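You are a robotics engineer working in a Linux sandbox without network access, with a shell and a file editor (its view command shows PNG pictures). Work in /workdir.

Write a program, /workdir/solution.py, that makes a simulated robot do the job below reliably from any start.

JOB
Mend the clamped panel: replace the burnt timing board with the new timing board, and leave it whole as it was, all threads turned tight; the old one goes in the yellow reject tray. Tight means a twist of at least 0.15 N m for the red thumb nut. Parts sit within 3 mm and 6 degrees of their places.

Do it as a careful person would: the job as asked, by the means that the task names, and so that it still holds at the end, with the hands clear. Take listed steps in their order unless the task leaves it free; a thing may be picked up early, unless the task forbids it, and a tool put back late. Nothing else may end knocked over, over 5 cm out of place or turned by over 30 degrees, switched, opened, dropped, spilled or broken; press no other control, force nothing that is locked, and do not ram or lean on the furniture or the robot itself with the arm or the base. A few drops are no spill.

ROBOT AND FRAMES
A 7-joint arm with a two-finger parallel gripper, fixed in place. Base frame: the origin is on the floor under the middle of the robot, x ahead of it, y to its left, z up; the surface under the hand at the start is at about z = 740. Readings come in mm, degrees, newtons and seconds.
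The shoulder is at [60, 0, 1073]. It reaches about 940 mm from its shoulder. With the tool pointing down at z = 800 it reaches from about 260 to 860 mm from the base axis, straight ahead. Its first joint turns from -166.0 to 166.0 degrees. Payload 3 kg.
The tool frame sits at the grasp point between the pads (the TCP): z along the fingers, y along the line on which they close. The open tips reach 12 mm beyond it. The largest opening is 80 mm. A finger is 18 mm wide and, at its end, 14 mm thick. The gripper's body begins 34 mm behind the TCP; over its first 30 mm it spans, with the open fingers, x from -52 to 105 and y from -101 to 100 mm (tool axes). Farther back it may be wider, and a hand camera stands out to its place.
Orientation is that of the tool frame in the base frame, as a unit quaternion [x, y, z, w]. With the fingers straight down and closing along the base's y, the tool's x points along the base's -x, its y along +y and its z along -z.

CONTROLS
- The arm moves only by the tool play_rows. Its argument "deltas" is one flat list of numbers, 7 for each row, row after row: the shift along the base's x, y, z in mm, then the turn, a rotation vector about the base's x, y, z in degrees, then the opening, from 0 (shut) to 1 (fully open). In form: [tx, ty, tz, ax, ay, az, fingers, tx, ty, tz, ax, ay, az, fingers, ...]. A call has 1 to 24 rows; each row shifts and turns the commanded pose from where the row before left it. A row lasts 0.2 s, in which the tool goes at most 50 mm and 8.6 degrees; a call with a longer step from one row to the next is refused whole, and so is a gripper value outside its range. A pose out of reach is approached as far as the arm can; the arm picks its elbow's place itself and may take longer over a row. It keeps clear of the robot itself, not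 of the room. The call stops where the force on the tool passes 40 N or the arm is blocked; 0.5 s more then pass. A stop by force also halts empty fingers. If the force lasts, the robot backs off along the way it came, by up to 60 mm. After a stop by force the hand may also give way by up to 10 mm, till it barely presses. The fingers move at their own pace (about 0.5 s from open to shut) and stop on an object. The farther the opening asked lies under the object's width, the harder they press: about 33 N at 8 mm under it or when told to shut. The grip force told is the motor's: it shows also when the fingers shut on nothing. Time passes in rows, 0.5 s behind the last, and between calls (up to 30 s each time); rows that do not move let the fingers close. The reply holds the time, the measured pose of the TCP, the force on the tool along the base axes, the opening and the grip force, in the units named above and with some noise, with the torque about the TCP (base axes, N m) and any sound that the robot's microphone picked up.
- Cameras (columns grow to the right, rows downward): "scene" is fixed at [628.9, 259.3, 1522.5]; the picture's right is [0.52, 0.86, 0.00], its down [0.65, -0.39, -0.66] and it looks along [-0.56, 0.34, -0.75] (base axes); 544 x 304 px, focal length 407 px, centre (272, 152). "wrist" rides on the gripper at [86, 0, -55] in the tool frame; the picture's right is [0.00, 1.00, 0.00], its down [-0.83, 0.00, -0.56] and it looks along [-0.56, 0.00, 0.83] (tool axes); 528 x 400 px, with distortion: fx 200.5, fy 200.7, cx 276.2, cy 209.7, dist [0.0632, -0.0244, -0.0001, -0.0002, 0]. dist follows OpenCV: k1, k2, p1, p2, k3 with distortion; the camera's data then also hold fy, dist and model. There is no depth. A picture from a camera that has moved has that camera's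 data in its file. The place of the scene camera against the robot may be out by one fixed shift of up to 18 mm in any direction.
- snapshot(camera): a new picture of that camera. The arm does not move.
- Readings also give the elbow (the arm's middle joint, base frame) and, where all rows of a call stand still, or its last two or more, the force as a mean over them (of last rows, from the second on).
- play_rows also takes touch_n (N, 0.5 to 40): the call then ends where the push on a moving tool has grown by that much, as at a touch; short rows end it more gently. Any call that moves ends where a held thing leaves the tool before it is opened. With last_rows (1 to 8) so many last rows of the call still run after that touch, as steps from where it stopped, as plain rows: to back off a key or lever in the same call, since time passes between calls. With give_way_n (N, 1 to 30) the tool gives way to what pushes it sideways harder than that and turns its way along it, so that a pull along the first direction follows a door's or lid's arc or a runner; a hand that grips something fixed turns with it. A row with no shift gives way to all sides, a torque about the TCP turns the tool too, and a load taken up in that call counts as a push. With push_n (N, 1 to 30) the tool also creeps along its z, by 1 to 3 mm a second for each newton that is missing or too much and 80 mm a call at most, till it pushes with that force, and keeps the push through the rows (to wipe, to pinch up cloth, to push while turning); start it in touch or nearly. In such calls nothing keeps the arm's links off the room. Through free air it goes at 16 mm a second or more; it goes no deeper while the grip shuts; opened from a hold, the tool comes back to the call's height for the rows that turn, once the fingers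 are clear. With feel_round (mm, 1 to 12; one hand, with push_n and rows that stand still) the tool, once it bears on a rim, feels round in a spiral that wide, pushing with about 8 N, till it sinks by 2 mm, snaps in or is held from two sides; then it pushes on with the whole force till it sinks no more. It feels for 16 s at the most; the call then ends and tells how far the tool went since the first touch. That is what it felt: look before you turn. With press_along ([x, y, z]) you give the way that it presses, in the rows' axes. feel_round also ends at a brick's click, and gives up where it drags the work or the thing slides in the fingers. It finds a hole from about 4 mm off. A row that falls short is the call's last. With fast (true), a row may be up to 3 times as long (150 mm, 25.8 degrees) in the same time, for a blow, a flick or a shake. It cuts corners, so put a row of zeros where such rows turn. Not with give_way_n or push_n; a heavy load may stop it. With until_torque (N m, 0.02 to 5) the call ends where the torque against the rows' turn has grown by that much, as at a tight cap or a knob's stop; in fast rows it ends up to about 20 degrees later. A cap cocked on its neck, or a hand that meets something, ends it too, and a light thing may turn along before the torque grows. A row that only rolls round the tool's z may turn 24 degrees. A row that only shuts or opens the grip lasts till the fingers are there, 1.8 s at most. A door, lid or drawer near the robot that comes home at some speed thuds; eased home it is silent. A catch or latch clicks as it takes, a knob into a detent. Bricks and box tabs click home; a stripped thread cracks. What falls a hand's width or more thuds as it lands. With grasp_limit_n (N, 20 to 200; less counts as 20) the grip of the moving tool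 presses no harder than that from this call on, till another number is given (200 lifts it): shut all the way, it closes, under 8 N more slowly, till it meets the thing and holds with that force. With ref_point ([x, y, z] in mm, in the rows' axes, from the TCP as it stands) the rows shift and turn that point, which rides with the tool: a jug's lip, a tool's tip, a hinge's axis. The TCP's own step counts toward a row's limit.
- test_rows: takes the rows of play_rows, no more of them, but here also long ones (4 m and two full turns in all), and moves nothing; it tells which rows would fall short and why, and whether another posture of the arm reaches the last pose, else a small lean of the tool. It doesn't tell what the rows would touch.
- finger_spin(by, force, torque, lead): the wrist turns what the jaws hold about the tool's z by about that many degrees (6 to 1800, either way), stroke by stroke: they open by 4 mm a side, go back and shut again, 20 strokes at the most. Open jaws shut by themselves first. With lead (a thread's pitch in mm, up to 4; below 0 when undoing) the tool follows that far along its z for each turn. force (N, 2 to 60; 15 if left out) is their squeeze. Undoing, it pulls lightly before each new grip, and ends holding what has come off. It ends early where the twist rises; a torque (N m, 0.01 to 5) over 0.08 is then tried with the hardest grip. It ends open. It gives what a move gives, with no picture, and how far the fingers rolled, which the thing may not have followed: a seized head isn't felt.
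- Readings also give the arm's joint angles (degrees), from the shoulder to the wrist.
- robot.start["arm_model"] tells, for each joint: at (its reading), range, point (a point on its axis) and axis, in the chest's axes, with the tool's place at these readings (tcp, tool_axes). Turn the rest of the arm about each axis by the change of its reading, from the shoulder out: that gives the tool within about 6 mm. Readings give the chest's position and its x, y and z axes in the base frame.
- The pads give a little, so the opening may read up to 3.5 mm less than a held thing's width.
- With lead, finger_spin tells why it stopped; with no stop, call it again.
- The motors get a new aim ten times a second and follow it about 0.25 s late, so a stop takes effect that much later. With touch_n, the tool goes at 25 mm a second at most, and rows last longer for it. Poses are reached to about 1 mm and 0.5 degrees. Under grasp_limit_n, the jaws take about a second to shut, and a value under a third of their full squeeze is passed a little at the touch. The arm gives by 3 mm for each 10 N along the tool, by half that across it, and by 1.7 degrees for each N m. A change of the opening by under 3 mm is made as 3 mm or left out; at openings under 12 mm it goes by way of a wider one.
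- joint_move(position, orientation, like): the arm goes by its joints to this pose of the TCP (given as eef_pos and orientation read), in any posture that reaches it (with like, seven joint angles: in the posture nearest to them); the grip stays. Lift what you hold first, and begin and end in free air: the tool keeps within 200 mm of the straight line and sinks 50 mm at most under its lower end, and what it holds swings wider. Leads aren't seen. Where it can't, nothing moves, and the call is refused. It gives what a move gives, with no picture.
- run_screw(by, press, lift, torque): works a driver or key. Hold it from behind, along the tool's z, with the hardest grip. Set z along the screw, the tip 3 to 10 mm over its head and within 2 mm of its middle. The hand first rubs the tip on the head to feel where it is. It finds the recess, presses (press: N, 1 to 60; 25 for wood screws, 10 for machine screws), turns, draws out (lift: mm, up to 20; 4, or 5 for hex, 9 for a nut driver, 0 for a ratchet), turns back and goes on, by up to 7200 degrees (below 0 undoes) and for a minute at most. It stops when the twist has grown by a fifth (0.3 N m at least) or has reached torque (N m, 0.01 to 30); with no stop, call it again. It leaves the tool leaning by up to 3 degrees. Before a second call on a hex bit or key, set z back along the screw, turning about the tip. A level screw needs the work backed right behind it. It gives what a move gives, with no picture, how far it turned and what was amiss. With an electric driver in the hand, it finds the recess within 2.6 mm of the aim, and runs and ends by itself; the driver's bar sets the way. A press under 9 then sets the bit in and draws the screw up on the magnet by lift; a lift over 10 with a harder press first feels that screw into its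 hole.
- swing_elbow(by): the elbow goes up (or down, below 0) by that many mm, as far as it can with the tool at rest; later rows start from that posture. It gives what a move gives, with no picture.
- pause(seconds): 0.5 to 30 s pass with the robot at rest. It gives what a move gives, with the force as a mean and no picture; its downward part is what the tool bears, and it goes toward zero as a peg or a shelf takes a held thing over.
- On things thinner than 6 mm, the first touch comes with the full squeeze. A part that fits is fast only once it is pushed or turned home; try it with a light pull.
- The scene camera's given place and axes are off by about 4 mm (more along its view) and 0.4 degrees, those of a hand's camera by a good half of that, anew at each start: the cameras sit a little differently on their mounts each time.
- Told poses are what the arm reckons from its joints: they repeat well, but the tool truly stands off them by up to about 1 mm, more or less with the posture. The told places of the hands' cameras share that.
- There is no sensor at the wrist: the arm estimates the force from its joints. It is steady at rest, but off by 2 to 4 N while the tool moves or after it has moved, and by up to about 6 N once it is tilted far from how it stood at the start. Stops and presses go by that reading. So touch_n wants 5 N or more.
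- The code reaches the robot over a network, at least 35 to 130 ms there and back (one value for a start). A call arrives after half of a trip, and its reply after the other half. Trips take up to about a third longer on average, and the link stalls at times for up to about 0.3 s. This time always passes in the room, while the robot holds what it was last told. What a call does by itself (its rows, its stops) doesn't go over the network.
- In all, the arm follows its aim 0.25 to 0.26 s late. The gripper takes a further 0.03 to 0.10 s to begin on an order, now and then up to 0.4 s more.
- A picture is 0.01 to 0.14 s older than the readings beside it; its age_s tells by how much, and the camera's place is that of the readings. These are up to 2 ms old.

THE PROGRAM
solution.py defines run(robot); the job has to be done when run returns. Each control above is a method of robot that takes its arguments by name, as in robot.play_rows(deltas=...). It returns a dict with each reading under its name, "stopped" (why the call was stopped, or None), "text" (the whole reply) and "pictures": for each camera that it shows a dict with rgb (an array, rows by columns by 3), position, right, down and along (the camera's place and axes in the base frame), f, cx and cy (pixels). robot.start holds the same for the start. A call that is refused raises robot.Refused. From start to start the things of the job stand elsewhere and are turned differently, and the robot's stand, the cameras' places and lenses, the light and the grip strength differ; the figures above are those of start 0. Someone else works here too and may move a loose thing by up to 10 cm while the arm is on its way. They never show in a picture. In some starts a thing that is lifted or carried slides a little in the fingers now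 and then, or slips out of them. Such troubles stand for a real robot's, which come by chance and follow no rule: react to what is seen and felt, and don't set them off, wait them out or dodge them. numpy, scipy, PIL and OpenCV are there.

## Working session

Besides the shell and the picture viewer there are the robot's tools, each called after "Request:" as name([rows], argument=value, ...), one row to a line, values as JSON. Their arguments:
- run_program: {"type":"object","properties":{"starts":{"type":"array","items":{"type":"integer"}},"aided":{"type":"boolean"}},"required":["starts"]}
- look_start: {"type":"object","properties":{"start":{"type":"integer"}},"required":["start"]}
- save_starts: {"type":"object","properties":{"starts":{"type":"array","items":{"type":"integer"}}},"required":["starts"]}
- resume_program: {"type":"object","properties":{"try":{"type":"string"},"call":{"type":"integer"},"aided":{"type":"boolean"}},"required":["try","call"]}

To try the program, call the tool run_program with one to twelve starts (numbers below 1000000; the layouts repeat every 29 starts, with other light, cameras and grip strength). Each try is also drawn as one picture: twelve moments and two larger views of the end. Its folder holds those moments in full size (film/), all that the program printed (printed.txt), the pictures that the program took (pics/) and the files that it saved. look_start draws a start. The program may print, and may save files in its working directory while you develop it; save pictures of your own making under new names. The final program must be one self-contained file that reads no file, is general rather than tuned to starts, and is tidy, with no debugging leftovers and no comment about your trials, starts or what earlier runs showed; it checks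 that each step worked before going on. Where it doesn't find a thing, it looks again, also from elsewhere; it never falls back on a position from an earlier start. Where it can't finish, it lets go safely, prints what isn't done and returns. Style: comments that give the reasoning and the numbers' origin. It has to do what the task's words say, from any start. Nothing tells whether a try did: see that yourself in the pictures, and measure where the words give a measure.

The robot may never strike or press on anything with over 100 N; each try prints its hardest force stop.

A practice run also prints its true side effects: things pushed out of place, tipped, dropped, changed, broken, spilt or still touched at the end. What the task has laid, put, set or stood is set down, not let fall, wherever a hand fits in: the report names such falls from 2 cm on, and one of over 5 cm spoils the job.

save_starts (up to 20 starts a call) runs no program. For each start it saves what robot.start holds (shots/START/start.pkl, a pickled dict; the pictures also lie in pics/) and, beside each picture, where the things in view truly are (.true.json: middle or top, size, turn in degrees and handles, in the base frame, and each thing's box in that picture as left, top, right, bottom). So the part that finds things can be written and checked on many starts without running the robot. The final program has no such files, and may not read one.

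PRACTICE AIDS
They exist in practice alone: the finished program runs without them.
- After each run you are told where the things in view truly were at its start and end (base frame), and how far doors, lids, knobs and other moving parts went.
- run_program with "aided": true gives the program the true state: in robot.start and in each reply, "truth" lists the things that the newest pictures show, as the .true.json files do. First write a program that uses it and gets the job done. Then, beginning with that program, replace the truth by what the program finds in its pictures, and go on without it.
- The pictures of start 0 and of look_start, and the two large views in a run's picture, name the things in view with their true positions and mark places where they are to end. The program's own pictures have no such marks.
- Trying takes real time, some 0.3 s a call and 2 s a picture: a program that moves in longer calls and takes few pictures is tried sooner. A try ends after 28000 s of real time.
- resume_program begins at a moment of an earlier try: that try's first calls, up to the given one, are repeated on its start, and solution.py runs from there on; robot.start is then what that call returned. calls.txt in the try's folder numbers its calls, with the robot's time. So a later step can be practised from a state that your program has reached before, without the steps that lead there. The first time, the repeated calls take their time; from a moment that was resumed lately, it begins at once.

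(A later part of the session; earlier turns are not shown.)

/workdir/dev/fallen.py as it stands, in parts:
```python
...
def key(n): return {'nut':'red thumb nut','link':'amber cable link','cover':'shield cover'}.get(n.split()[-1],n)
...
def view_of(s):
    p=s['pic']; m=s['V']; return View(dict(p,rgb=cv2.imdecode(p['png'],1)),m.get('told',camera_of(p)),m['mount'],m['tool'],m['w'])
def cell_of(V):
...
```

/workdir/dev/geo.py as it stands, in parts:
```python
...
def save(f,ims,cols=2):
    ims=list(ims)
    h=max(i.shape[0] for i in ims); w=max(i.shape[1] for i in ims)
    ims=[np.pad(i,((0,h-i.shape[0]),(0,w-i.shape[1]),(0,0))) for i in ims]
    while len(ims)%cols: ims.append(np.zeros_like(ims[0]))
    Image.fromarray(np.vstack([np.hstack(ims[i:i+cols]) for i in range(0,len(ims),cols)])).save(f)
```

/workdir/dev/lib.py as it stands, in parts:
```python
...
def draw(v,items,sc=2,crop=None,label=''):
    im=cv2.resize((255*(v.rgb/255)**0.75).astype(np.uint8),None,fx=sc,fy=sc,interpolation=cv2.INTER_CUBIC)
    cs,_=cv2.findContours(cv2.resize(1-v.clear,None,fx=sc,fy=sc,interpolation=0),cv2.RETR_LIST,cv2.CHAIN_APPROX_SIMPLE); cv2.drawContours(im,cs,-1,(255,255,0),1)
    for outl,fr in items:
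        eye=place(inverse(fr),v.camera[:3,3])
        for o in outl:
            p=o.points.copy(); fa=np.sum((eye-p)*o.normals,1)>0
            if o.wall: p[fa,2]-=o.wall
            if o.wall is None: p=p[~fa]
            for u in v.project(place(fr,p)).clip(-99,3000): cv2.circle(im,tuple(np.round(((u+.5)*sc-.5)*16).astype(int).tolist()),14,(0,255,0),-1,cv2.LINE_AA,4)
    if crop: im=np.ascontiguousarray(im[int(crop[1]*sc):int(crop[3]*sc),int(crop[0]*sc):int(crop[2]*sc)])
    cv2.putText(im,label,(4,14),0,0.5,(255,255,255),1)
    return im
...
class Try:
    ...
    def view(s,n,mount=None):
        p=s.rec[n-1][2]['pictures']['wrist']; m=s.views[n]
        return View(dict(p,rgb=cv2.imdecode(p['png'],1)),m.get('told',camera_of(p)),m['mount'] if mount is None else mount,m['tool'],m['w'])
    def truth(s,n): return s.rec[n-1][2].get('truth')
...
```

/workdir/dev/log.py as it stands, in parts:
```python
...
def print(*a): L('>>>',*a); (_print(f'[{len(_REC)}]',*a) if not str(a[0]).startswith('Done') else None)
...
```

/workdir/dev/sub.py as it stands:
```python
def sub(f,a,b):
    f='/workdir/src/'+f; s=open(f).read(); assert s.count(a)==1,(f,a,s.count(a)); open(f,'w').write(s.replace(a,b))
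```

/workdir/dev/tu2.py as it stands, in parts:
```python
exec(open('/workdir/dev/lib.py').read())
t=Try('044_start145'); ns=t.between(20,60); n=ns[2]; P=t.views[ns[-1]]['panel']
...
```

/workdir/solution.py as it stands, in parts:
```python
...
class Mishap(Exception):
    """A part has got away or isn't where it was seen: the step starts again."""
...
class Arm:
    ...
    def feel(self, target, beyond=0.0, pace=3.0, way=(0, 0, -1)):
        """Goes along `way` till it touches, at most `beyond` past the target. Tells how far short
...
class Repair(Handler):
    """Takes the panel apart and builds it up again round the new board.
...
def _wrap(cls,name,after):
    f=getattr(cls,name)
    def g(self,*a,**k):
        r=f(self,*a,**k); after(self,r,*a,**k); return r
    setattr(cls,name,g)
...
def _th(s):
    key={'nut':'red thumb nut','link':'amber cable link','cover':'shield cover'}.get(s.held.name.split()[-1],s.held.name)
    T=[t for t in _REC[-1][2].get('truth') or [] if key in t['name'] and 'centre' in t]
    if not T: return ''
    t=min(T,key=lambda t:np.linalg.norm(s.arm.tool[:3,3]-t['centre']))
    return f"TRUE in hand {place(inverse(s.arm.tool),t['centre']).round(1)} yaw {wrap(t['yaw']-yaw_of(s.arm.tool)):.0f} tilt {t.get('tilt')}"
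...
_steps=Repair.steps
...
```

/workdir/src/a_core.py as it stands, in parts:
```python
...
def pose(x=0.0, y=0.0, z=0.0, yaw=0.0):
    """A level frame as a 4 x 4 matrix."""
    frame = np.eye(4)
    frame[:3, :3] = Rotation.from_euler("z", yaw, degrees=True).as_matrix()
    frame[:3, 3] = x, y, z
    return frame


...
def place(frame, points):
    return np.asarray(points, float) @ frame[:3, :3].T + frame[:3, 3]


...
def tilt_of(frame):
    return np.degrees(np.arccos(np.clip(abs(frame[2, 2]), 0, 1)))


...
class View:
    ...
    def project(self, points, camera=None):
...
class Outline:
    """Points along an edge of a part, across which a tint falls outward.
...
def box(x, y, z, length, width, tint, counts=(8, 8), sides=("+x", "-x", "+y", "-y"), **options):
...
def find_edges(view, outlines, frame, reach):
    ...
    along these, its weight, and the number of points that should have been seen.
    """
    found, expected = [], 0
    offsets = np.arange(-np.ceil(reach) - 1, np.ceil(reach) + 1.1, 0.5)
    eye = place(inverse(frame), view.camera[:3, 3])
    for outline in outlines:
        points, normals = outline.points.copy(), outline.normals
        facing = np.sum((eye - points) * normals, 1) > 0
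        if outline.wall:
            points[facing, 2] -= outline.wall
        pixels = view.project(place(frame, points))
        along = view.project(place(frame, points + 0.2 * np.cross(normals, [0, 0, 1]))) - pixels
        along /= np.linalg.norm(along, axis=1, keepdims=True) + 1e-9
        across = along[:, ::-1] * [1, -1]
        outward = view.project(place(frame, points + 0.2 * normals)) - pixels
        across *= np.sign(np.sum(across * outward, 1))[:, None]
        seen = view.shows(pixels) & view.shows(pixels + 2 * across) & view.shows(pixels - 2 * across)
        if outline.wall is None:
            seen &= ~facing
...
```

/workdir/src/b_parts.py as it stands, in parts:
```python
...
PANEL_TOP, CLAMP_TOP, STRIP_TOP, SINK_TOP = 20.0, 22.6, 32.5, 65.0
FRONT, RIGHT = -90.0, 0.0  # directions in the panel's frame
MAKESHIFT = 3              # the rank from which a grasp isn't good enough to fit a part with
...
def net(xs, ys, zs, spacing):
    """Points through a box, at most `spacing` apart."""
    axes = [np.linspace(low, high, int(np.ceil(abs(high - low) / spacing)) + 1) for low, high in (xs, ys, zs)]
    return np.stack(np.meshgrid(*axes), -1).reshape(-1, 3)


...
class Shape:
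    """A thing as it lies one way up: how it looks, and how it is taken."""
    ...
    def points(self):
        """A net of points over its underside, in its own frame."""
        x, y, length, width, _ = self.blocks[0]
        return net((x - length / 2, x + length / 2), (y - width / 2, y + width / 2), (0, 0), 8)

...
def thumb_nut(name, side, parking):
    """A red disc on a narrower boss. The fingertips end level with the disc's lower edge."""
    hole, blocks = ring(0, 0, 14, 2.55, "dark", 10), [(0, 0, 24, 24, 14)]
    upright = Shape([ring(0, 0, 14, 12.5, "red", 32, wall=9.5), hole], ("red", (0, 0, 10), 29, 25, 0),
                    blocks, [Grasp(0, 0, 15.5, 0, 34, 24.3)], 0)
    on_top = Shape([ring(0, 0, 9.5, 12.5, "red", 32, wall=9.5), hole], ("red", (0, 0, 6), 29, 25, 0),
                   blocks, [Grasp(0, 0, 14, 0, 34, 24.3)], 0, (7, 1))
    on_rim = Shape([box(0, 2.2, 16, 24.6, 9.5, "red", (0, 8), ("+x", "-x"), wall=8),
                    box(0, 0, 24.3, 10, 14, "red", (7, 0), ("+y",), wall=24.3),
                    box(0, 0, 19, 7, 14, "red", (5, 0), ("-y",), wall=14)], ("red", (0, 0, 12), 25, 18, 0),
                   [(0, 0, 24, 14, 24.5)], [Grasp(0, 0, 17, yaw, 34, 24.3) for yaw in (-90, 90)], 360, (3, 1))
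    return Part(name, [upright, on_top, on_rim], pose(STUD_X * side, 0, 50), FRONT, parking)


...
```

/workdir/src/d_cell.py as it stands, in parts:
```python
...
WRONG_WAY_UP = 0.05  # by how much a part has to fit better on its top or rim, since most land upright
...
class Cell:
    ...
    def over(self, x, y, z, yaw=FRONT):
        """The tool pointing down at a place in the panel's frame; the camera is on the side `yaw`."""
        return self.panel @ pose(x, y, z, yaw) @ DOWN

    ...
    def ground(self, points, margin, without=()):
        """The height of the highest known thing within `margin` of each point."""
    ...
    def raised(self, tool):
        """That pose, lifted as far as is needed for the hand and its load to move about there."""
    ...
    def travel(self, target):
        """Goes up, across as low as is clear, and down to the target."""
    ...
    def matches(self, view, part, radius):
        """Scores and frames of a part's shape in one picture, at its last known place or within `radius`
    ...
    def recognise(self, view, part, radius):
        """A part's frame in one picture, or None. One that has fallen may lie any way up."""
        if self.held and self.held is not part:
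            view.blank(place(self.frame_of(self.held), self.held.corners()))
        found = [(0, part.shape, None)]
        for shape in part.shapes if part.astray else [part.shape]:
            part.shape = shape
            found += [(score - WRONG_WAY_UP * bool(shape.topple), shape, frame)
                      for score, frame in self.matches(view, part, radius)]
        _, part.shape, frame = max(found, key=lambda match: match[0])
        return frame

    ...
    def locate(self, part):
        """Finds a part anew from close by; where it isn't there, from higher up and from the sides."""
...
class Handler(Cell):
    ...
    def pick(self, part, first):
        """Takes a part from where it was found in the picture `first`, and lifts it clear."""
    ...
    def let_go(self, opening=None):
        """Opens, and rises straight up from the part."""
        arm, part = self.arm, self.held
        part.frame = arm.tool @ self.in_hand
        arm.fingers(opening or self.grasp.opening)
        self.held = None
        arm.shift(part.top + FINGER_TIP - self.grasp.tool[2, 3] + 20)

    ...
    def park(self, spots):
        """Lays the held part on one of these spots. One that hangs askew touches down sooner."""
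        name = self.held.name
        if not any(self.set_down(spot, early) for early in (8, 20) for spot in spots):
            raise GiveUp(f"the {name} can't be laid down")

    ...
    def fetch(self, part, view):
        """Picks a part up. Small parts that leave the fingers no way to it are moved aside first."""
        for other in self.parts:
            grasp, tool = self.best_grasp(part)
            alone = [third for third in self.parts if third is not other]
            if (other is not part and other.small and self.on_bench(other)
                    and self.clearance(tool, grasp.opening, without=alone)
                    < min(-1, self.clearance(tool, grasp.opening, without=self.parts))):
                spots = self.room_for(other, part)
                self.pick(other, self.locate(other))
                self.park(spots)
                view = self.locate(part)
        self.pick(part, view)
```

```bash
cd /workdir && sed -n 23,36p dev/fallen.py | cut -c1-260; cat > dev/tu3.py <<'E'
__name__='x'
exec(open('/workdir/dev/fallen.py').read())
import collections; __name__='__main__'
def jobs_of(pats,step=1):
    J=[]
    for pat in pats:
      for d in sorted(glob.glob(f'/workdir/runs/{pat}/log.txt')):
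        name=d.split('/')[-2]; t=Try(name); txt=open(d).read()
        L=[(int(m[1]),'right thumb nut' if m[2]=='nut' else 'right cable link') for m in re.finditer(r'\[(\d+) \d+s\] FLIP (\w+)',txt)]
        if not L: L=[(int(m[1]),m[2]) for m in re.finditer(r'\[(\d+) \d+s\] located (.*?(?:nut|link)) \[',txt)]
        for n,part in L[::step]:
            V=t.views[n]; T=[x for x in t.truth(n) or [] if key(part) in x['name'] and 'centre' in x]
            ref=place(V['panel'],(55,-120,0)) if 'FLIP' in txt else V['parts'][part][:3,3]
            if not T: continue
            x=min(T,key=lambda x:np.linalg.norm(ref-x['centre']))
            if np.linalg.norm(ref-x['centre'])<60 and x['centre'][2]<V['panel'][2,3]+(30 if 'FLIP' in txt else 80): J.append(dict(run=name,n=n,part=part,pic=t.rec[n-1][2]['pictures']['wrist'],V=V,x=x))
    return J
def two(s):
    rng=np.random.default_rng(s['n']); c=cell_of(s['V']); p=[p for p in c.parts if p.name==s['part']][0]; x=s['x']
    p.frame=pose(*(x['centre'][:2]+rng.uniform(-15,15,2)),x['foot_top_z'][0],rng.uniform(0,360)); p.astray=True
    v=view_of(s); sc=[]
    for sh in p.shapes:
        p.shape=sh; m=max(c.matches(v,p,80),key=lambda f:f[0],default=None)
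        sc.append(m and (m[0],tilt_of(m[1]),np.linalg.norm((place(m[1],(0,0,p.top/2))-x['centre'])[:2]),(place(m[1],(0,0,p.top/2))-x['centre'])[2]))
    return sc
if len(sys.argv)>1:
  J=jobs_of(sys.argv[2:],int(sys.argv[1])); from multiprocessing import Pool
  R=Pool(2).map(two,J); G=collections.defaultdict(list)
  for s,sc in zip(J,R):
    t0=s['x']['tilt']; c='up' if t0<15 else 'U' if t0>165 else 'S' if 80<t0<100 else 'leanU' if t0>90 else 'lean'
    G[s['part'].split()[-1],c].append((s,sc))
  for k in sorted(G):
    win=collections.Counter(); 
    for s,sc in G[k]:
        v=[(-9 if m is None else m[0]-WRONG_WAY_UP*bool(i)) for i,m in enumerate(sc)]; w=int(np.argmax(v)) if max(v)>0 else None; win[w]+=1
        want={'up':0,'lean':0,'U':1,'leanU':1,'S':2}[k[1]]
        if w!=want and k!=('link','S') and win[w]<4: print('   ',s['run'],s['n'],s['x']['tilt'],[m and np.round(m,2).tolist() for m in sc])
    print(k,dict(win),[np.round(np.median([sc[i] for s,sc in G[k] if sc[i]],0),2).tolist() if any(sc[i] for s,sc in G[k]) else None for i in range(len(G[k][0][1]))])
E
time python dev/tu3.py 1 '045_*' '046_start176' '034_start59'
```

```text
def view_of(s):
    p=s['pic']; m=s['V']; return View(dict(p,rgb=cv2.imdecode(p['png'],1)),m.get('told',camera_of(p)),m['mount'],m['tool'],m['w'])
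def cell_of(V):
    class R(Repair):
        pass
    old=Cell.__init__
    def init(s,robot,parts): s.parts=parts; s.held=None
    Cell.__init__=init; c=Repair(None); Cell.__init__=old
    c.panel=V['panel']
    for p in c.parts: p.frame=V['parts'].get(p.name)
    return c
def one(s):
    c=cell_of(s['V']); p=[p for p in c.parts if p.name==s['part']][0]; p.astray=True
    t0=time.time(); F=c.recognise(view_of(s),p,200 if s['i']==0 else 120); dt=time.time()-t0
('link', 'S') {None: 2} [None, None]
('link', 'U') {1: 15} [[0.3, 21.92, 5.6, -6.48], [0.78, 6.2, 0.76, 1.26]]
('link', 'lean') {0: 14} [[0.59, 30.84, 0.82, 0.39], [0.44, 9.38, 3.95, 5.62]]
    045_start174 339 131 [[0.23, 38.31, 4.53, -15.34], [0.17, 43.55, 1.22, -6.61]]
    045_start174 377 117 [None, None]
    045_start176 373 130 [[0.18, 43.59, 6.48, -18.3], [0.18, 38.42, 1.19, -1.08]]
    045_start176 391 132 [[0.15, 43.82, 5.78, -14.46], [0.17, 39.63, 0.8, -0.12]]
    046_start176 471 107 [None, None]
    046_start176 689 109 [None, None]
('link', 'leanU') {1: 16, 0: 6, None: 3} [[0.2, 40.25, 5.82, -12.89], [0.23, 39.03, 1.21, -4.14]]
('link', 'up') {0: 16} [[0.94, 2.88, 0.85, 0.54], [0.54, 0.9, 6.18, 7.13]]
('nut', 'S') {2: 13} [None, [-0.2, 75.91, 4.3, -1.63], [0.92, 0.96, 0.55, 0.93]]
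    045_start175 143 180 [[0.95, 4.68, 1.12, -2.54], [1.0, 0.26, 0.88, 1.96], [0.49, 0.64, 0.8, 0.48]]
    045_start175 173 180 [[0.95, 2.37, 0.83, -2.34], [0.99, 1.02, 0.58, 1.84], [0.45, 13.43, 4.69, 2.16]]
    045_start175 220 180 [[0.94, 3.96, 0.96, -1.96], [0.97, 0.19, 0.62, 2.14], [0.44, 13.68, 3.55, 4.07]]
    034_start59 98 180 [[0.52, 16.52, 1.73, -7.04], [0.68, 0.62, 1.44, 2.12], [0.72, 8.27, 3.94, 4.54]]
('nut', 'U') {1: 24, 0: 38, 2: 1} [[0.94, 2.81, 0.86, -2.1], [0.97, 0.63, 0.66, 2.16], [0.49, 13.43, 1.87, 1.67]]
    045_start178 261 39 [[0.65, 1.27, 0.58, 4.11], [0.69, 25.33, 0.56, 4.74], [0.72, 5.29, 6.57, -0.93]]
    045_start178 493 51 [[0.48, 3.83, 1.27, 1.02], [0.52, 11.99, 0.77, 2.25], [0.69, 4.84, 4.19, 2.34]]
    045_start180 181 40 [[0.56, 8.28, 1.28, 2.32], [0.64, 25.92, 1.62, 3.96], [0.48, 10.78, 6.41, -2.72]]
('nut', 'lean') {0: 1, 2: 2, 1: 1} [[0.58, 6.06, 1.28, 3.0], [0.63, 25.62, 0.94, 4.19], [0.64, 8.04, 6.37, -1.63]]
    045_start175 236 148 [[0.64, 0.34, 1.48, -0.51], [0.6, 9.03, 1.41, 4.22], [0.52, 1.36, 2.75, 0.87]]
    045_start175 254 122 [None, [0.06, 49.55, 4.34, -3.11], [0.67, 3.82, 5.11, 1.04]]
    045_start175 450 151 [[0.57, 7.1, 1.19, 0.28], [0.59, 28.22, 0.42, 1.58], [0.6, 0.47, 3.24, 4.57]]
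    045_start177 317 134 [[0.49, 3.03, 1.73, 0.23], [0.44, 44.72, 1.01, 2.46], [0.63, 12.99, 6.6, 3.32]]
    045_start178 229 153 [[0.6, 6.25, 2.29, 1.22], [0.65, 26.83, 1.28, 1.91], [0.59, 1.61, 3.42, 1.15]]
    045_start179 293 149 [[0.58, 6.38, 1.08, 0.55], [0.62, 6.55, 1.42, 4.63], [0.69, 2.35, 6.64, 0.71]]
('nut', 'leanU') {1: 8, 0: 5, 2: 5} [[0.58, 3.98, 1.19, -0.59], [0.65, 24.33, 0.95, 1.4], [0.64, 2.51, 3.86, 0.71]]
    045_start175 333 0 [[0.94, 6.26, 0.33, 1.69], [0.99, 0.75, 0.31, 5.62], [0.25, 20.74, 3.18, 5.27]]
    045_start179 427 0 [[0.92, 3.19, 0.37, 1.8], [0.97, 2.72, 0.3, 5.8], [0.46, 3.46, 3.76, 1.22]]
('nut', 'up') {0: 49, 1: 2} [[0.95, 1.35, 0.7, 1.74], [0.96, 1.73, 0.67, 6.02], [0.39, 18.12, 3.64, 5.79]]
real	1m50.882s
user	3m29.732s
sys	0m0.433s
```

```bash
cd /workdir && python - <<'E'
exec(open('dev/sub.py').read())
sub('a_core.py','''        if outline.wall:
            points[facing, 2] -= outline.wall
''','''        if outline.wall is not None:
            points[:, 2] -= facing * outline.wall
''')
sub('b_parts.py','''    on_rim = Shape([box(0, 2.2, 16, 24.6, 9.5, "red", (0, 8), ("+x", "-x"), wall=8),
                    box(0, 0, 24.3, 10, 14, "red", (7, 0), ("+y",), wall=24.3),
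                    box(0, 0, 19, 7, 14, "red", (5, 0), ("-y",), wall=14)], ("red", (0, 0, 12), 25, 18, 0),
''','''    on_rim = Shape([box(0, 2.2, 16, 25, 9.5, "red", (0, 6), ("+x", "-x"), wall=8), arch(7, 12.5, range(-10, 11, 2)),
                    arch(-2.5, 12.5, (-11, -10, -9, 9, 10, 11)), arch(-7, 7, range(-5, 6, 2))],
                   ("red", (0, 0, 12), 25, 18, 0),
''')
sub('b_parts.py','''    hole, blocks =''','''    def arch(y, radius, xs):
        """The edge of a round face, when the nut stands on its rim."""
        rise = np.sqrt(radius ** 2 - np.square(xs))
        return Outline([(x, y, 12.3 + z) for x, z in zip(xs, rise)], [(0, np.sign(y), 0)] * len(xs), "red", 2 * rise)

    hole, blocks =''')
s=open('dev/lib.py').read().replace("if o.wall: p[fa,2]-=o.wall","if o.wall is not None: p[:,2]-=fa*o.wall"); open('dev/lib.py','w').write(s)
E
cat > dev/tu4.py <<'E'
import sys; A=sys.argv[1:]; sys.argv=sys.argv[:1]
exec(open('/workdir/dev/tu3.py').read())
ims=[]
for a in A:
    name,n,part=a.split(':'); n=int(n); t=Try(name); V=t.views[n]; part={'n':'right thumb nut','l':'right cable link'}[part[0]]
    T=[x for x in t.truth(n) if key(part) in x['name']]; x=max(T,key=lambda x:(x['tilt'],-x['centre'][2]))
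    c=cell_of(V); p=[p for p in c.parts if p.name==part][0]
    for q in c.parts:
        if q.small: q.frame=None
    p.frame=pose(*x['centre'][:2],x['foot_top_z'][0]); p.astray=True; v=t.view(n); u=v.project(np.array([x['centre']],float))[0]
    for i,sh in enumerate(p.shapes):
        p.shape=sh; m=max(c.matches(v,p,60),key=lambda f:f[0],default=None); u=np.clip(u,40,[488,360])
        ims.append(draw(v,[(sh.outlines,m[1])] if m else [],3,(int(u[0])-40,int(u[1])-40,int(u[0])+40,int(u[1])+40),f"{n} t{x['tilt']} s{i} "+('%.2f z%.1f t%.0f'%(m[0],m[1][2,3]-x['foot_top_z'][0],tilt_of(m[1])) if m else '')))
save('pics/m.png',ims,6)
E
python dev/tu4.py 034_start59:98:n 034_start59:112:n 034_start66:189:n 034_start66:191:n 034_start65:228:l 034_start65:230:l
```

```text
(no output)
```

View /workdir/pics/m.png

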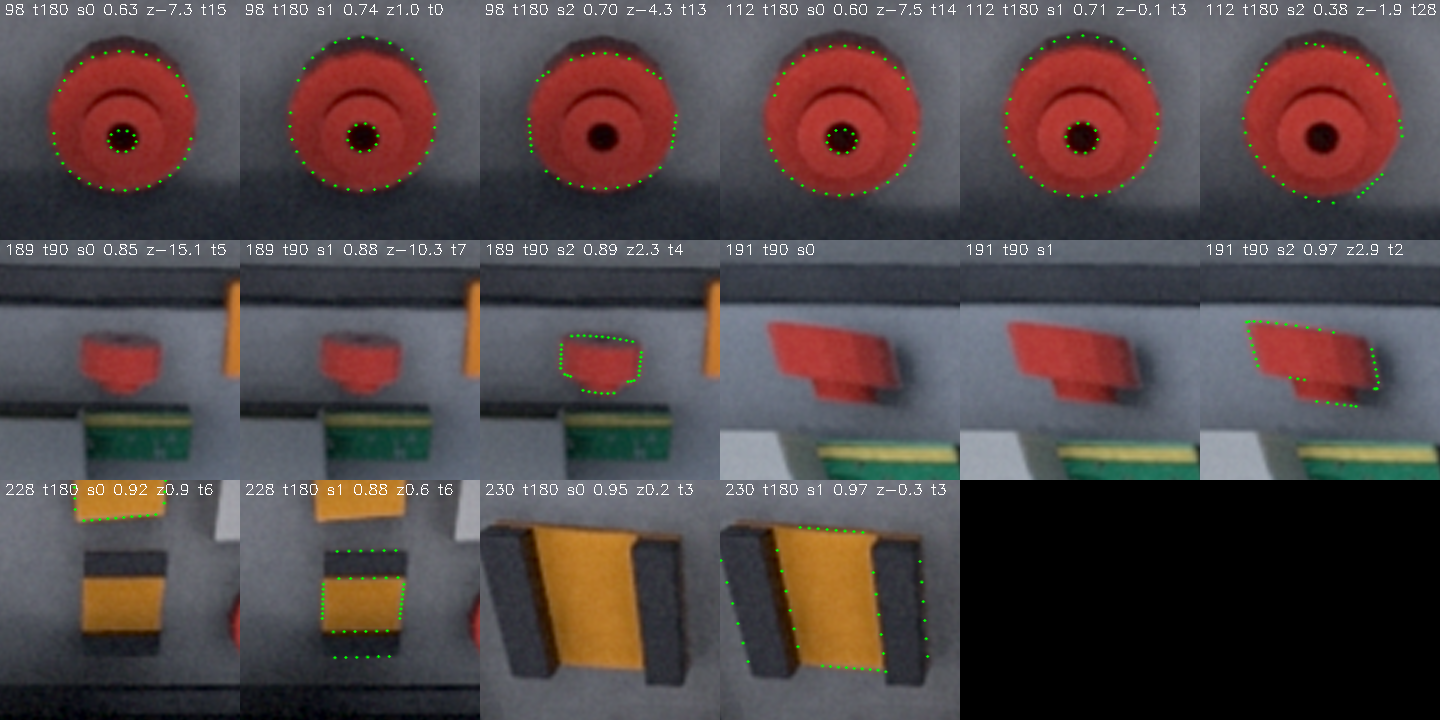

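```bash
cd /workdir && python - <<'E'
exec(open('dev/sub.py').read())
sub('d_cell.py','''        found = [(0, part.shape, None)]
        for shape in part.shapes if part.astray else [part.shape]:
            part.shape = shape
            found += [(score - WRONG_WAY_UP * bool(shape.topple), shape, frame)
                      for score, frame in self.matches(view, part, radius)]
''','''        found = [(-np.inf, part.shape, None)]
        for shape in part.shapes if part.astray else [part.shape]:
            part.shape = shape
            for score, frame in self.matches(view, part, radius):
                # A wrong shape mostly fits only where it would reach 4 to 8 mm into what it lies on.
                points = place(frame, part.points())
                sunk = np.clip(np.median(self.ground(points, 0, [part]) - points[:, 2]), 0, 8)
                found.append((score - 0.02 * sunk - WRONG_WAY_UP * bool(shape.topple), shape, frame))
''')
sub('d_cell.py','''                view = self.locate(part)
        self.pick(part, view)
''','''                view = self.locate(part)
        self.pick(part, view)
        if part.topple:
            self.turn_over(*part.topple)
            raise Mishap(f"the {part.name} lay the wrong way up")

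    def turn_over(self, overhang, height):
        """Lets the held part topple over the front edge of the panel's base, where the bench is clearest.
        The hand can't turn it over itself: its body meets the bench at a lean of 40 degrees."""
        part, zone = self.held, net((-35, 35), (-65, -10), (0, 0), 5)
        x = min(range(60, -61, -20), key=lambda x: self.ground(place(self.panel @ pose(x, PANEL_EDGE), zone), 0).sum())
        tool = self.over(x, PANEL_EDGE - overhang, PANEL_TOP + height + self.grasp.tool[2, 3])
        self.travel(self.raised(tool))
        self.arm.feel(tool)
        self.let_go(self.grasp.width + 14)
        part.frame, part.astray = self.panel @ pose(x, PANEL_EDGE - 28), True
''')
sub('b_parts.py','''FRONT, RIGHT =''','''PANEL_EDGE = -93.0         # y of the base's front edge
FRONT, RIGHT =''')
E
cat > dev/flip2.py <<'E'

_wrap(Cell,'locate',lambda s,r,p: L('SHAPE',p.name,[x is p.shape for x in p.shapes].index(True)))
def _steps3(s):
    S=_steps(s); rng=np.random.default_rng(int(np.asarray(s.robot.start['pictures']['wrist']['rgb'],np.int64).sum()))
    def spoil(p):
        s.fetch(p,s.locate(p))
        s.turn_over(*((rng.uniform(3,10),rng.uniform(1,8)) if not p.period else (rng.uniform(4,9),rng.uniform(10,18)))); s.arm.opening=40; s.locate(p)
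    def mend(p):
        s.fetch(p,s.locate(p)); L('>>> MENDED',p.name,_th(s)); s.park([s.panel@pose(*p.parking,0,90*(not p.period)*-1)])
    out=S[:6]
    for i in range(8):
        p=[s.nuts[0],s.links[0],s.nuts[1],s.links[1]][i%4]
        out+=[(f'spoil {i}',partial(spoil,p)),(f'mend {i}',partial(mend,p))]
    return out
Repair.steps=_steps3
E
dev/mk.sh; cat dev/flip2.py >> solution.py; sed -i 's/^def print(\*a): L(.>>>.,\*a); .*/def print(*a): L(">>>",*a); (_print(f"[{len(_REC)}]",*a) if str(a[0]).startswith("Stopped") else None)/' solution.py; python -c "import ast;ast.parse(open('/workdir/solution.py').read())"
```

```text
(no output)
```

Request:
run_program(starts=[174,175,176,177,178,179], aided=true)

```text
start 174: the program ran to its end; ended at 846 s after 600 calls; force stops 0; side effects: none; picture: runs/047_start174/film.png
truly, at the start (base frame, mm): new timing board middle [318.0, 466.0, 761.0], turned -12.0 degrees; shield cover middle [80.0, 591.0, 789.0], turned 0.0 degrees; red thumb nut middle [33.0, 613.0, 797.0], turned 0.0 degrees; red thumb nut middle [127.0, 613.0, 797.0], turned 0.0 degrees; yellow reject tray top [320.0, 633.0, 744.0], turned -180.0 degrees; clear lens middle [-182.0, 668.0, 755.0], turned -180.0 degrees; clear lens middle [-138.0, 668.0, 755.0], turned -180.0 degrees; clear lens middle [-226.0, 668.0, 755.0], turned -180.0 degrees
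truly, at the end (base frame, mm): new timing board middle [318.0, 466.0, 761.0], turned -12.0 degrees; shield cover middle [6.0, 455.0, 755.0], turned 0.0 degrees; amber cable link middle [138.0, 447.0, 744.0], turned 180.0 degrees; amber cable link middle [150.0, 482.0, 744.0], turned 162.0 degrees; red thumb nut middle [-20.0, 386.0, 747.0], turned -45.0 degrees; red thumb nut middle [40.0, 386.0, 747.0], turned -23.0 degrees; burnt timing board middle [80.0, 603.0, 775.0], turned 0.0 degrees; yellow reject tray top [320.0, 633.0, 744.0], turned -180.0 degrees; board rest middle [318.0, 466.0, 749.0], turned -12.0 degrees; yellow reject tray middle [320.0, 633.0, 751.0], turned 0.0 degrees; clear lens middle [-138.0, 668.0, 755.0], turned -180.0 degrees; timing board leaflet middle [155.0, 863.0, 873.0], turned 2.0 degrees; clear lens middle [-138.0, 713.0, 755.0], turned -180.0 degrees; small brown carton left bottom flap middle [530.0, 443.0, 748.0], turned to 0.0 degrees (shut 90.0, open 0.0); small brown carton left wall middle [530.0, 523.0, 748.0], turned to 2.0 degrees (shut 90.0, open 0.0); small brown carton left top flap middle [530.0, 603.0, 748.0], turned to 0.0 degrees (shut 90.0, open 0.0)
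truly, parts that move: small brown carton left bottom flap turns from 90 (shut) to 0 (open) degrees: 0 at the start, 0 to 0 on the way, 0 at the end; small brown carton left wall turns from 90 (shut) to 0 (open) degrees: 2 at the start, 2 to 2 on the way, 2 at the end; small brown carton left top flap turns from 90 (shut) to 0 (open) degrees: 0 at the start, 0 to 0 on the way, 0 at the end; small brown carton front bottom flap turns from 90 (shut) to 0 (open) degrees: 0 at the start, 0 to 0 on the way, 0 at the end; small brown carton front top flap turns from 90 (shut) to 0 (open) degrees: 0 at the start, 0 to 0 on the way, 0 at the end
[599] Stopped: it went wrong seven times. Not done: mend 5; spoil 6; mend 6; spoil 7; mend 7.
end

start 175: the program ran to its end; ended at 960 s after 643 calls; force stops 1, the hardest at 40 N; side effects: none; picture: runs/047_start175/film.png
truly, at the start (base frame, mm): new timing board middle [563.0, 180.0, 761.0], turned -70.0 degrees; shield cover middle [439.0, 468.0, 789.0], turned -45.0 degrees; amber cable link middle [448.0, 433.0, 780.0], turned -45.0 degrees; red thumb nut middle [421.0, 516.0, 797.0], turned -45.0 degrees; red thumb nut middle [488.0, 450.0, 797.0], turned -45.0 degrees; yellow reject tray top [639.0, 327.0, 744.0], turned 135.0 degrees; small brown carton left bottom flap middle [653.0, 45.0, 748.0], turned to 0.0 degrees (shut 90.0, open 0.0); board rest middle [563.0, 180.0, 749.0], turned -70.0 degrees; small brown carton front bottom flap middle [675.0, 17.0, 742.0], turned to 0.0 degrees (shut 90.0, open 0.0); small brown carton left wall middle [709.0, 101.0, 748.0], turned to 2.0 degrees (shut 90.0, open 0.0); small brown carton middle [734.0, 76.0, 742.0], turned -45.0 degrees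; small brown carton back bottom flap middle [781.0, -89.0, 751.0], turned to 0.0 degrees (shut 90.0, open 0.0); small brown carton left top flap middle [766.0, 158.0, 748.0], turned to 0.0 degrees (shut 90.0, open 0.0)
truly, at the end (base frame, mm): new timing board middle [563.0, 180.0, 761.0], turned -70.0 degrees; shield cover middle [291.0, 424.0, 755.0], turned -45.0 degrees; amber cable link middle [377.0, 322.0, 744.0], turned -45.0 degrees; amber cable link middle [351.0, 354.0, 744.0], turned -45.0 degrees; red thumb nut middle [224.0, 395.0, 747.0], turned -65.0 degrees; red thumb nut middle [266.0, 351.0, 747.0], turned -113.0 degrees; burnt timing board middle [448.0, 476.0, 775.0], turned -45.0 degrees; board rest middle [563.0, 180.0, 749.0], turned -70.0 degrees; yellow reject tray middle [639.0, 327.0, 751.0], turned -45.0 degrees; clear lens middle [339.0, 676.0, 755.0], turned 135.0 degrees; timing board leaflet middle [697.0, 566.0, 873.0], turned -46.0 degrees; clear lens middle [371.0, 708.0, 755.0], turned 135.0 degrees; clear lens middle [308.0, 707.0, 755.0], turned 135.0 degrees; small brown carton left bottom flap middle [653.0, 45.0, 748.0], turned to 0.0 degrees (shut 90.0, open 0.0); small brown carton left wall middle [709.0, 101.0, 748.0], turned to 2.0 degrees (shut 90.0, open 0.0); clear lens middle [340.0, 739.0, 755.0], turned 135.0 degrees
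truly, parts that move: small brown carton left bottom flap turns from 90 (shut) to 0 (open) degrees: 0 at the start, 0 to 0 on the way, 0 at the end; small brown carton front bottom flap turns from 90 (shut) to 0 (open) degrees: 0 at the start, 0 to 0 on the way, 0 at the end; small brown carton left wall turns from 90 (shut) to 0 (open) degrees: 2 at the start, 2 to 2 on the way, 2 at the end; small brown carton back bottom flap turns from 90 (shut) to 0 (open) degrees: 0 at the start, 0 to 0 on the way, 0 at the end; small brown carton left top flap turns from 90 (shut) to 0 (open) degrees: 0 at the start, 0 to 0 on the way, 0 at the end; small brown carton front top flap turns from 90 (shut) to 0 (open) degrees: 0 at the start, 0 to 0 on the way, 0 at the end
end

start 176: the program ran to its end; ended at 960 s after 673 calls; force stops 0; side effects: none; picture: runs/047_start176/film.png
truly, at the start (base frame, mm): new timing board middle [647.0, 212.0, 761.0], turned -13.0 degrees; shield cover middle [546.0, 503.0, 789.0], turned -45.0 degrees; amber cable link middle [511.0, 511.0, 780.0], turned -45.0 degrees; amber cable link middle [554.0, 469.0, 780.0], turned -45.0 degrees; red thumb nut middle [528.0, 552.0, 797.0], turned -45.0 degrees; red thumb nut middle [594.0, 485.0, 797.0], turned -45.0 degrees; yellow reject tray top [745.0, 363.0, 744.0], turned 135.0 degrees; board rest middle [647.0, 212.0, 749.0], turned -13.0 degrees; small brown carton left bottom flap middle [759.0, 80.0, 748.0], turned to 0.0 degrees (shut 90.0, open 0.0); small brown carton front bottom flap middle [781.0, 52.0, 742.0], turned to 0.0 degrees (shut 90.0, open 0.0)
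truly, at the end (base frame, mm): new timing board middle [647.0, 212.0, 761.0], turned -13.0 degrees; shield cover middle [397.0, 459.0, 755.0], turned -45.0 degrees; amber cable link middle [484.0, 360.0, 744.0], turned -45.0 degrees; amber cable link middle [457.0, 389.0, 744.0], turned -46.0 degrees; red thumb nut middle [516.0, 407.0, 752.0], turned -34.0 degrees; red thumb nut middle [373.0, 386.0, 747.0], turned -67.0 degrees; burnt timing board middle [554.0, 511.0, 775.0], turned -45.0 degrees; yellow reject tray top [745.0, 363.0, 744.0], turned 135.0 degrees; yellow reject tray middle [745.0, 363.0, 751.0], turned -45.0 degrees; board rest middle [647.0, 212.0, 749.0], turned -13.0 degrees; clear lens middle [445.0, 711.0, 755.0], turned 135.0 degrees; timing board leaflet middle [800.0, 599.0, 873.0], turned -49.0 degrees; clear lens middle [477.0, 743.0, 755.0], turned 135.0 degrees; clear lens middle [414.0, 742.0, 755.0], turned 135.0 degrees; clear lens middle [446.0, 774.0, 755.0], turned 135.0 degrees; clear lens middle [383.0, 774.0, 755.0], turned 135.0 degrees
truly, parts that move: small brown carton left bottom flap turns from 90 (shut) to 0 (open) degrees: 0 at the start, 0 to 0 on the way, 0 at the end; small brown carton front bottom flap turns from 90 (shut) to 0 (open) degrees: 0 at the start, 0 to 0 on the way, 0 at the end; small brown carton left wall turns from 90 (shut) to 0 (open) degrees: 2 at the start, 2 to 2 on the way, 2 at the end; small brown carton left top flap turns from 90 (shut) to 0 (open) degrees: 0 at the start, 0 to 0 on the way, 0 at the end; small brown carton front top flap turns from 90 (shut) to 0 (open) degrees: 0 at the start, 0 to 0 on the way, 0 at the end
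[673] Stopped: it went wrong seven times. Not done: mend 6; spoil 7; mend 7.
end

start 177: the program ran to its end; ended at 799 s after 542 calls; force stops 0; side effects: none; picture: runs/047_start177/film.png
truly, at the start (base frame, mm): new timing board middle [364.0, 433.0, 761.0], turned 0.0 degrees; shield cover middle [180.0, 591.0, 789.0], turned 0.0 degrees; red thumb nut middle [133.0, 613.0, 797.0], turned 0.0 degrees; red thumb nut middle [227.0, 613.0, 797.0], turned 0.0 degrees; yellow reject tray top [420.0, 633.0, 744.0], turned -180.0 degrees; board rest middle [364.0, 433.0, 749.0], turned 0.0 degrees; yellow reject tray middle [420.0, 633.0, 751.0], turned 0.0 degrees; small brown carton left bottom flap middle [630.0, 443.0, 748.0], turned to 0.0 degrees (shut 90.0, open 0.0); small brown carton left wall middle [630.0, 523.0, 748.0], turned to 2.0 degrees (shut 90.0, open 0.0); small brown carton front bottom flap middle [665.0, 439.0, 742.0], turned to 0.0 degrees (shut 90.0, open 0.0); small brown carton left top flap middle [630.0, 603.0, 748.0], turned to 0.0 degrees (shut 90.0, open 0.0); small brown carton middle [665.0, 523.0, 742.0], turned 0.0 degrees
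truly, at the end (base frame, mm): new timing board middle [371.0, 434.0, 761.0], turned 1.0 degrees; shield cover middle [107.0, 455.0, 755.0], turned 0.0 degrees; amber cable link middle [241.0, 480.0, 744.0], turned -2.0 degrees; amber cable link middle [198.0, 448.0, 744.0], turned -180.0 degrees; red thumb nut middle [80.0, 387.0, 747.0], turned -38.0 degrees; red thumb nut middle [141.0, 386.0, 747.0], turned 36.0 degrees; burnt timing board middle [180.0, 603.0, 775.0], turned 0.0 degrees; board rest middle [367.0, 433.0, 749.0], turned 1.0 degrees; yellow reject tray middle [420.0, 633.0, 751.0], turned 0.0 degrees; clear lens middle [-38.0, 668.0, 755.0], turned -180.0 degrees; clear lens middle [-38.0, 713.0, 755.0], turned -180.0 degrees; clear lens middle [-82.0, 668.0, 755.0], turned -180.0 degrees; timing board leaflet middle [324.0, 877.0, 873.0], turned -3.0 degrees; push rivet middle [-38.0, 758.0, 751.0], turned -180.0 degrees; clear lens middle [-82.0, 713.0, 755.0], turned -180.0 degrees; clear lens middle [-126.0, 668.0, 755.0], turned -180.0 degrees
truly, parts that move: small brown carton left bottom flap turns from 90 (shut) to 0 (open) degrees: 0 at the start, 0 to 0 on the way, 0 at the end; small brown carton left wall turns from 90 (shut) to 0 (open) degrees: 2 at the start, 2 to 2 on the way, 2 at the end; small brown carton front bottom flap turns from 90 (shut) to 0 (open) degrees: 0 at the start, 0 to 0 on the way, 0 at the end; small brown carton left top flap turns from 90 (shut) to 0 (open) degrees: 0 at the start, 0 to 0 on the way, 0 at the end; small brown carton front top flap turns from 90 (shut) to 0 (open) degrees: 0 at the start, 0 to 0 on the way, 0 at the end
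[542] Stopped: it went wrong seven times. Not done: mend 3; spoil 4; mend 4; spoil 5; mend 5; spoil 6; mend 6; spoil 7; mend 7.
end

start 178: the program ran to its end; ended at 676 s after 413 calls; force stops 0; side effects: none; picture: runs/047_start178/film.png
truly, at the start (base frame, mm): new timing board middle [175.0, 417.0, 761.0], turned -18.0 degrees; shield cover middle [30.0, 591.0, 789.0], turned 0.0 degrees; amber cable link middle [0.0, 573.0, 780.0], turned 0.0 degrees; amber cable link middle [60.0, 573.0, 780.0], turned 0.0 degrees; red thumb nut middle [-17.0, 613.0, 797.0], turned 0.0 degrees; red thumb nut middle [77.0, 613.0, 797.0], turned 0.0 degrees; yellow reject tray top [270.0, 633.0, 744.0], turned 180.0 degrees; board rest middle [175.0, 417.0, 749.0], turned -18.0 degrees; small brown carton left bottom flap middle [480.0, 443.0, 748.0], turned to 0.0 degrees (shut 90.0, open 0.0); small brown carton front bottom flap middle [515.0, 439.0, 742.0], turned to 0.0 degrees (shut 90.0, open 0.0); yellow reject tray middle [270.0, 633.0, 751.0], turned 0.0 degrees; small brown carton left wall middle [480.0, 523.0, 748.0], turned to 2.0 degrees (shut 90.0, open 0.0)
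truly, at the end (base frame, mm): new timing board middle [175.0, 417.0, 761.0], turned -18.0 degrees; shield cover middle [-44.0, 455.0, 755.0], turned 0.0 degrees; amber cable link middle [91.0, 495.0, 753.0], turned 130.0 degrees; amber cable link middle [47.0, 448.0, 744.0], turned 180.0 degrees; red thumb nut middle [-70.0, 387.0, 747.0], turned -20.0 degrees; red thumb nut middle [-10.0, 386.0, 747.0], turned -69.0 degrees; burnt timing board middle [30.0, 603.0, 775.0], turned 0.0 degrees; yellow reject tray top [270.0, 633.0, 744.0], turned 180.0 degrees; timing board leaflet middle [116.0, 911.0, 873.0], turned -9.0 degrees; yellow reject tray middle [270.0, 633.0, 751.0], turned 0.0 degrees; board rest middle [175.0, 417.0, 749.0], turned -18.0 degrees; clear lens middle [-188.0, 713.0, 755.0], turned 180.0 degrees; clear lens middle [-188.0, 668.0, 755.0], turned 180.0 degrees; push rivet middle [-188.0, 758.0, 751.0], turned 180.0 degrees; corner guide middle [-188.0, 803.0, 760.0], turned 0.0 degrees; corner guide middle [-188.0, 848.0, 760.0], turned 0.0 degrees
truly, parts that move: small brown carton left bottom flap turns from 90 (shut) to 0 (open) degrees: 0 at the start, 0 to 0 on the way, 0 at the end; small brown carton front bottom flap turns from 90 (shut) to 0 (open) degrees: 0 at the start, 0 to 0 on the way, 0 at the end; small brown carton left wall turns from 90 (shut) to 0 (open) degrees: 2 at the start, 2 to 2 on the way, 2 at the end; small brown carton left top flap turns from 90 (shut) to 0 (open) degrees: 0 at the start, 0 to 0 on the way, 0 at the end; small brown carton front top flap turns from 90 (shut) to 0 (open) degrees: 0 at the start, 0 to 0 on the way, 0 at the end
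[413] Stopped: the left cable link wasn't found. Not done: mend 3; spoil 4; mend 4; spoil 5; mend 5; spoil 6; mend 6; spoil 7; mend 7.
end

start 179: the program ran to its end; ended at 1135 s after 780 calls; force stops 3, the hardest at 40 N; side effects: none; picture: runs/047_start179/film.png
truly, at the start (base frame, mm): new timing board middle [361.0, 222.0, 761.0], turned -41.0 degrees; shield cover middle [404.0, 432.0, 789.0], turned -45.0 degrees; amber cable link middle [370.0, 441.0, 780.0], turned -45.0 degrees; amber cable link middle [412.0, 398.0, 780.0], turned -45.0 degrees; red thumb nut middle [386.0, 481.0, 797.0], turned -45.0 degrees; red thumb nut middle [453.0, 414.0, 797.0], turned -45.0 degrees; yellow reject tray top [603.0, 292.0, 744.0], turned 135.0 degrees; board rest middle [361.0, 222.0, 749.0], turned -41.0 degrees; small brown carton left bottom flap middle [617.0, 9.0, 748.0], turned to 0.0 degrees (shut 90.0, open 0.0); small brown carton left wall middle [674.0, 66.0, 748.0], turned to 2.0 degrees (shut 90.0, open 0.0); yellow reject tray middle [603.0, 292.0, 751.0], turned -45.0 degrees; small brown carton front bottom flap middle [639.0, -18.0, 742.0], turned to 0.0 degrees (shut 90.0, open 0.0); small brown carton middle [699.0, 41.0, 742.0], turned -45.0 degrees; small brown carton left top flap middle [730.0, 122.0, 748.0], turned to 0.0 degrees (shut 90.0, open 0.0); small brown carton front top flap middle [758.0, 100.0, 742.0], turned to 0.0 degrees (shut 90.0, open 0.0)
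truly, at the end (base frame, mm): new timing board middle [360.0, 213.0, 761.0], turned -57.0 degrees; shield cover middle [256.0, 387.0, 755.0], turned -45.0 degrees; amber cable link middle [326.0, 276.0, 748.0], turned -41.0 degrees; amber cable link middle [461.0, 185.0, 744.0], turned -44.0 degrees; red thumb nut middle [189.0, 357.0, 747.0], turned -68.0 degrees; red thumb nut middle [231.0, 315.0, 747.0], turned -108.0 degrees; burnt timing board middle [412.0, 441.0, 775.0], turned -45.0 degrees; yellow reject tray top [603.0, 292.0, 744.0], turned 135.0 degrees; board rest middle [362.0, 221.0, 749.0], turned -41.0 degrees; yellow reject tray middle [603.0, 292.0, 751.0], turned -45.0 degrees; clear lens middle [304.0, 641.0, 755.0], turned 135.0 degrees; clear lens middle [336.0, 672.0, 755.0], turned 135.0 degrees; clear lens middle [273.0, 672.0, 755.0], turned 135.0 degrees; small brown carton left bottom flap middle [617.0, 9.0, 748.0], turned to 0.0 degrees (shut 90.0, open 0.0); small brown carton left wall middle [674.0, 66.0, 748.0], turned to 2.0 degrees (shut 90.0, open 0.0); timing board leaflet middle [694.0, 507.0, 873.0], turned -45.0 degrees
truly, parts that move: small brown carton left bottom flap turns from 90 (shut) to 0 (open) degrees: 0 at the start, 0 to 0 on the way, 0 at the end; small brown carton left wall turns from 90 (shut) to 0 (open) degrees: 2 at the start, 2 to 2 on the way, 2 at the end; small brown carton front bottom flap turns from 90 (shut) to 0 (open) degrees: 0 at the start, 0 to 0 on the way, 0 at the end; small brown carton left top flap turns from 90 (shut) to 0 (open) degrees: 0 at the start, 0 to 0 on the way, 0 at the end; small brown carton front top flap turns from 90 (shut) to 0 (open) degrees: 0 at the start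, 0 to 0 on the way, 0 at the end
[780] Stopped: it went wrong seven times. Not done: spoil 7; mend 7.
end
```

```bash
cd /workdir && cat > dev/fl2.py <<'E'
import sys,re,glob
for f in sorted(glob.glob(f'/workdir/runs/{sys.argv[1]}_*/log.txt')):
    out=[]; on=False; tilt=None
    for l in open(f):
        if 'Done: take off the left cable link' in l: on=True
        if not on: continue
        m=re.search(r'located .* tilt (\d+)',l)
        if m: tilt=m[1]
        m=re.search(r'SHAPE \w+ \w+ (\w)\w+ (\d)',l)
        if m and not (tilt=='0' and m[2]=='0'): x=f'{m[1]}{tilt}:{m[2]}'; (out and out[-1]==x) or out.append(x)
        m=re.search(r'>>> (While trying to \w+ \d: (.*)|MENDED.*tilt (\d+)|Stopped: (.{30}))',l)
        if m: out.append('T' if 'wrong way' in l else f'ok{m[3]} |' if m[3] else '<'+(m[2] or m[4])[-22:]+'>')
    print(f.split('/')[-2],' '.join(out))
E
python dev/fl2.py 047
```

```text
047_start174 n180:1 T ok0 | l180:1 T ok1 | n180:1 T ok0 | l180:1 T ok0 | n180:1 T ok0 | l180:1 <ame down on something.> l180:1 <ame down on something.> l180:1 <ame down on something.> l180:1 <ame down on something.> l180:1 <ame down on something.> l180:1 <ame down on something.> l180:1 <ame down on something.> <wrong seven times. Not>
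047_start175 n180:1 T n16:0 ok16 | l180:1 T ok1 | n180:1 T ok0 | l180:1 T ok2 | n180:1 T ok0 | l180:1 T l180:1 T ok0 | n180:1 T ok0 | l180:1 T ok2 |
047_start176 n156:1 T ok0 | l180:1 <ame down on something.> l180:1 <ame down on something.> l180:1 <ame down on something.> l180:1 T ok1 | n180:1 T ok0 | l180:1 T ok1 | n180:1 T ok0 | l180:1 <ame down on something.> l180:1 T ok0 | n90:2 <ame down on something.> n90:2 <ame down on something.> n90:2 <ame down on something.> n90:2 <ame down on something.> n90:2 <ame down on something.> n90:2 <ame down on something.> n90:2 <ame down on something.> <wrong seven times. Not>
047_start177 n180:1 T ok0 | l180:1 <ame down on something.> l180:1 <ame down on something.> l180:1 <ame down on something.> l180:1 T ok2 | n180:1 T ok1 | l180:1 <ame down on something.> l180:1 <ame down on something.> l180:1 <ame down on something.> l180:1 <ame down on something.> l180:1 <ame down on something.> l180:1 <ame down on something.> l180:1 <ame down on something.> <wrong seven times. Not>
047_start178 n180:1 T ok0 | l161:1 T ok1 | n180:1 T ok0 | l180:1 T < cable link wasn't fou>
047_start179 n180:1 T ok0 | l180:1 <ame down on something.> l180:1 T ok2 | n103:2 T ok0 | l180:1 T ok2 | n180:1 T n18:1 T n180:1 T ok0 | l180:1 <ame down on something.> l180:1 <ame down on something.> l180:1 T ok1 | n180:1 T ok0 | l12:0 <ame down on something.> l12:0 <ame down on something.> l12:0 <ame down on something.> l12:0 <ame down on something.> l12:0 <ed out of the fingers.> l14:0 <ame down on something.> l14:0 <ame down on something.> <wrong seven times. Not>
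```

```bash
cd /workdir && dev/lg 047_start176 'located|feel short' | tail -6 | cut -c1-200; echo; dev/lg 047_start177 'located|feel short' | tail -4 | cut -c1-200; echo;  dev/lg 047_start179 'located|feel short|>>> W|force' | tail -22 | cut -c1-170; python - <<'E'
exec(open('/workdir/dev/lib.py').read())
for r in ('047_start177','047_start179'):
    t=Try(r); last=None
    for n in t.views:
        T=[x for x in t.truth(n) or [] if x['name']=='new timing board']
        if T and (T[0]['centre'],T[0]['yaw'])!=last: last=(T[0]['centre'],T[0]['yaw']); print(r,n,last)
ims=[]
for r,n in (('047_start176',-1),('047_start177',-1),('047_start179',-1)):
    t=Try(r); n=list(t.views)[-2]; ims.append((255*(t.view(n).rgb/255)**.8).astype(np.uint8))
save('pics/m.png',ims,3)
E
```

```text
047_start177 4 ([364.0, 433.0, 761.0], 0.0)
047_start177 312 ([371.0, 434.0, 761.0], 1.0)
047_start179 4 ([361.0, 222.0, 761.0], -41.0)
047_start179 441 ([350.0, 223.0, 761.0], -48.0)
047_start179 554 ([350.0, 222.0, 761.0], -48.0)
047_start179 568 ([350.0, 223.0, 761.0], -48.0)
047_start179 582 ([350.0, 224.0, 761.0], -49.0)
047_start179 664 ([351.0, 225.0, 761.0], -49.0)
047_start179 678 ([350.0, 224.0, 761.0], -50.0)
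047_start179 718 ([349.0, 223.0, 761.0], -53.0)
047_start179 747 ([356.0, 220.0, 769.0], -50.0)
047_start179 751 ([358.0, 219.0, 761.0], -52.0)
047_start179 768 ([358.0, 218.0, 761.0], -55.0)
```

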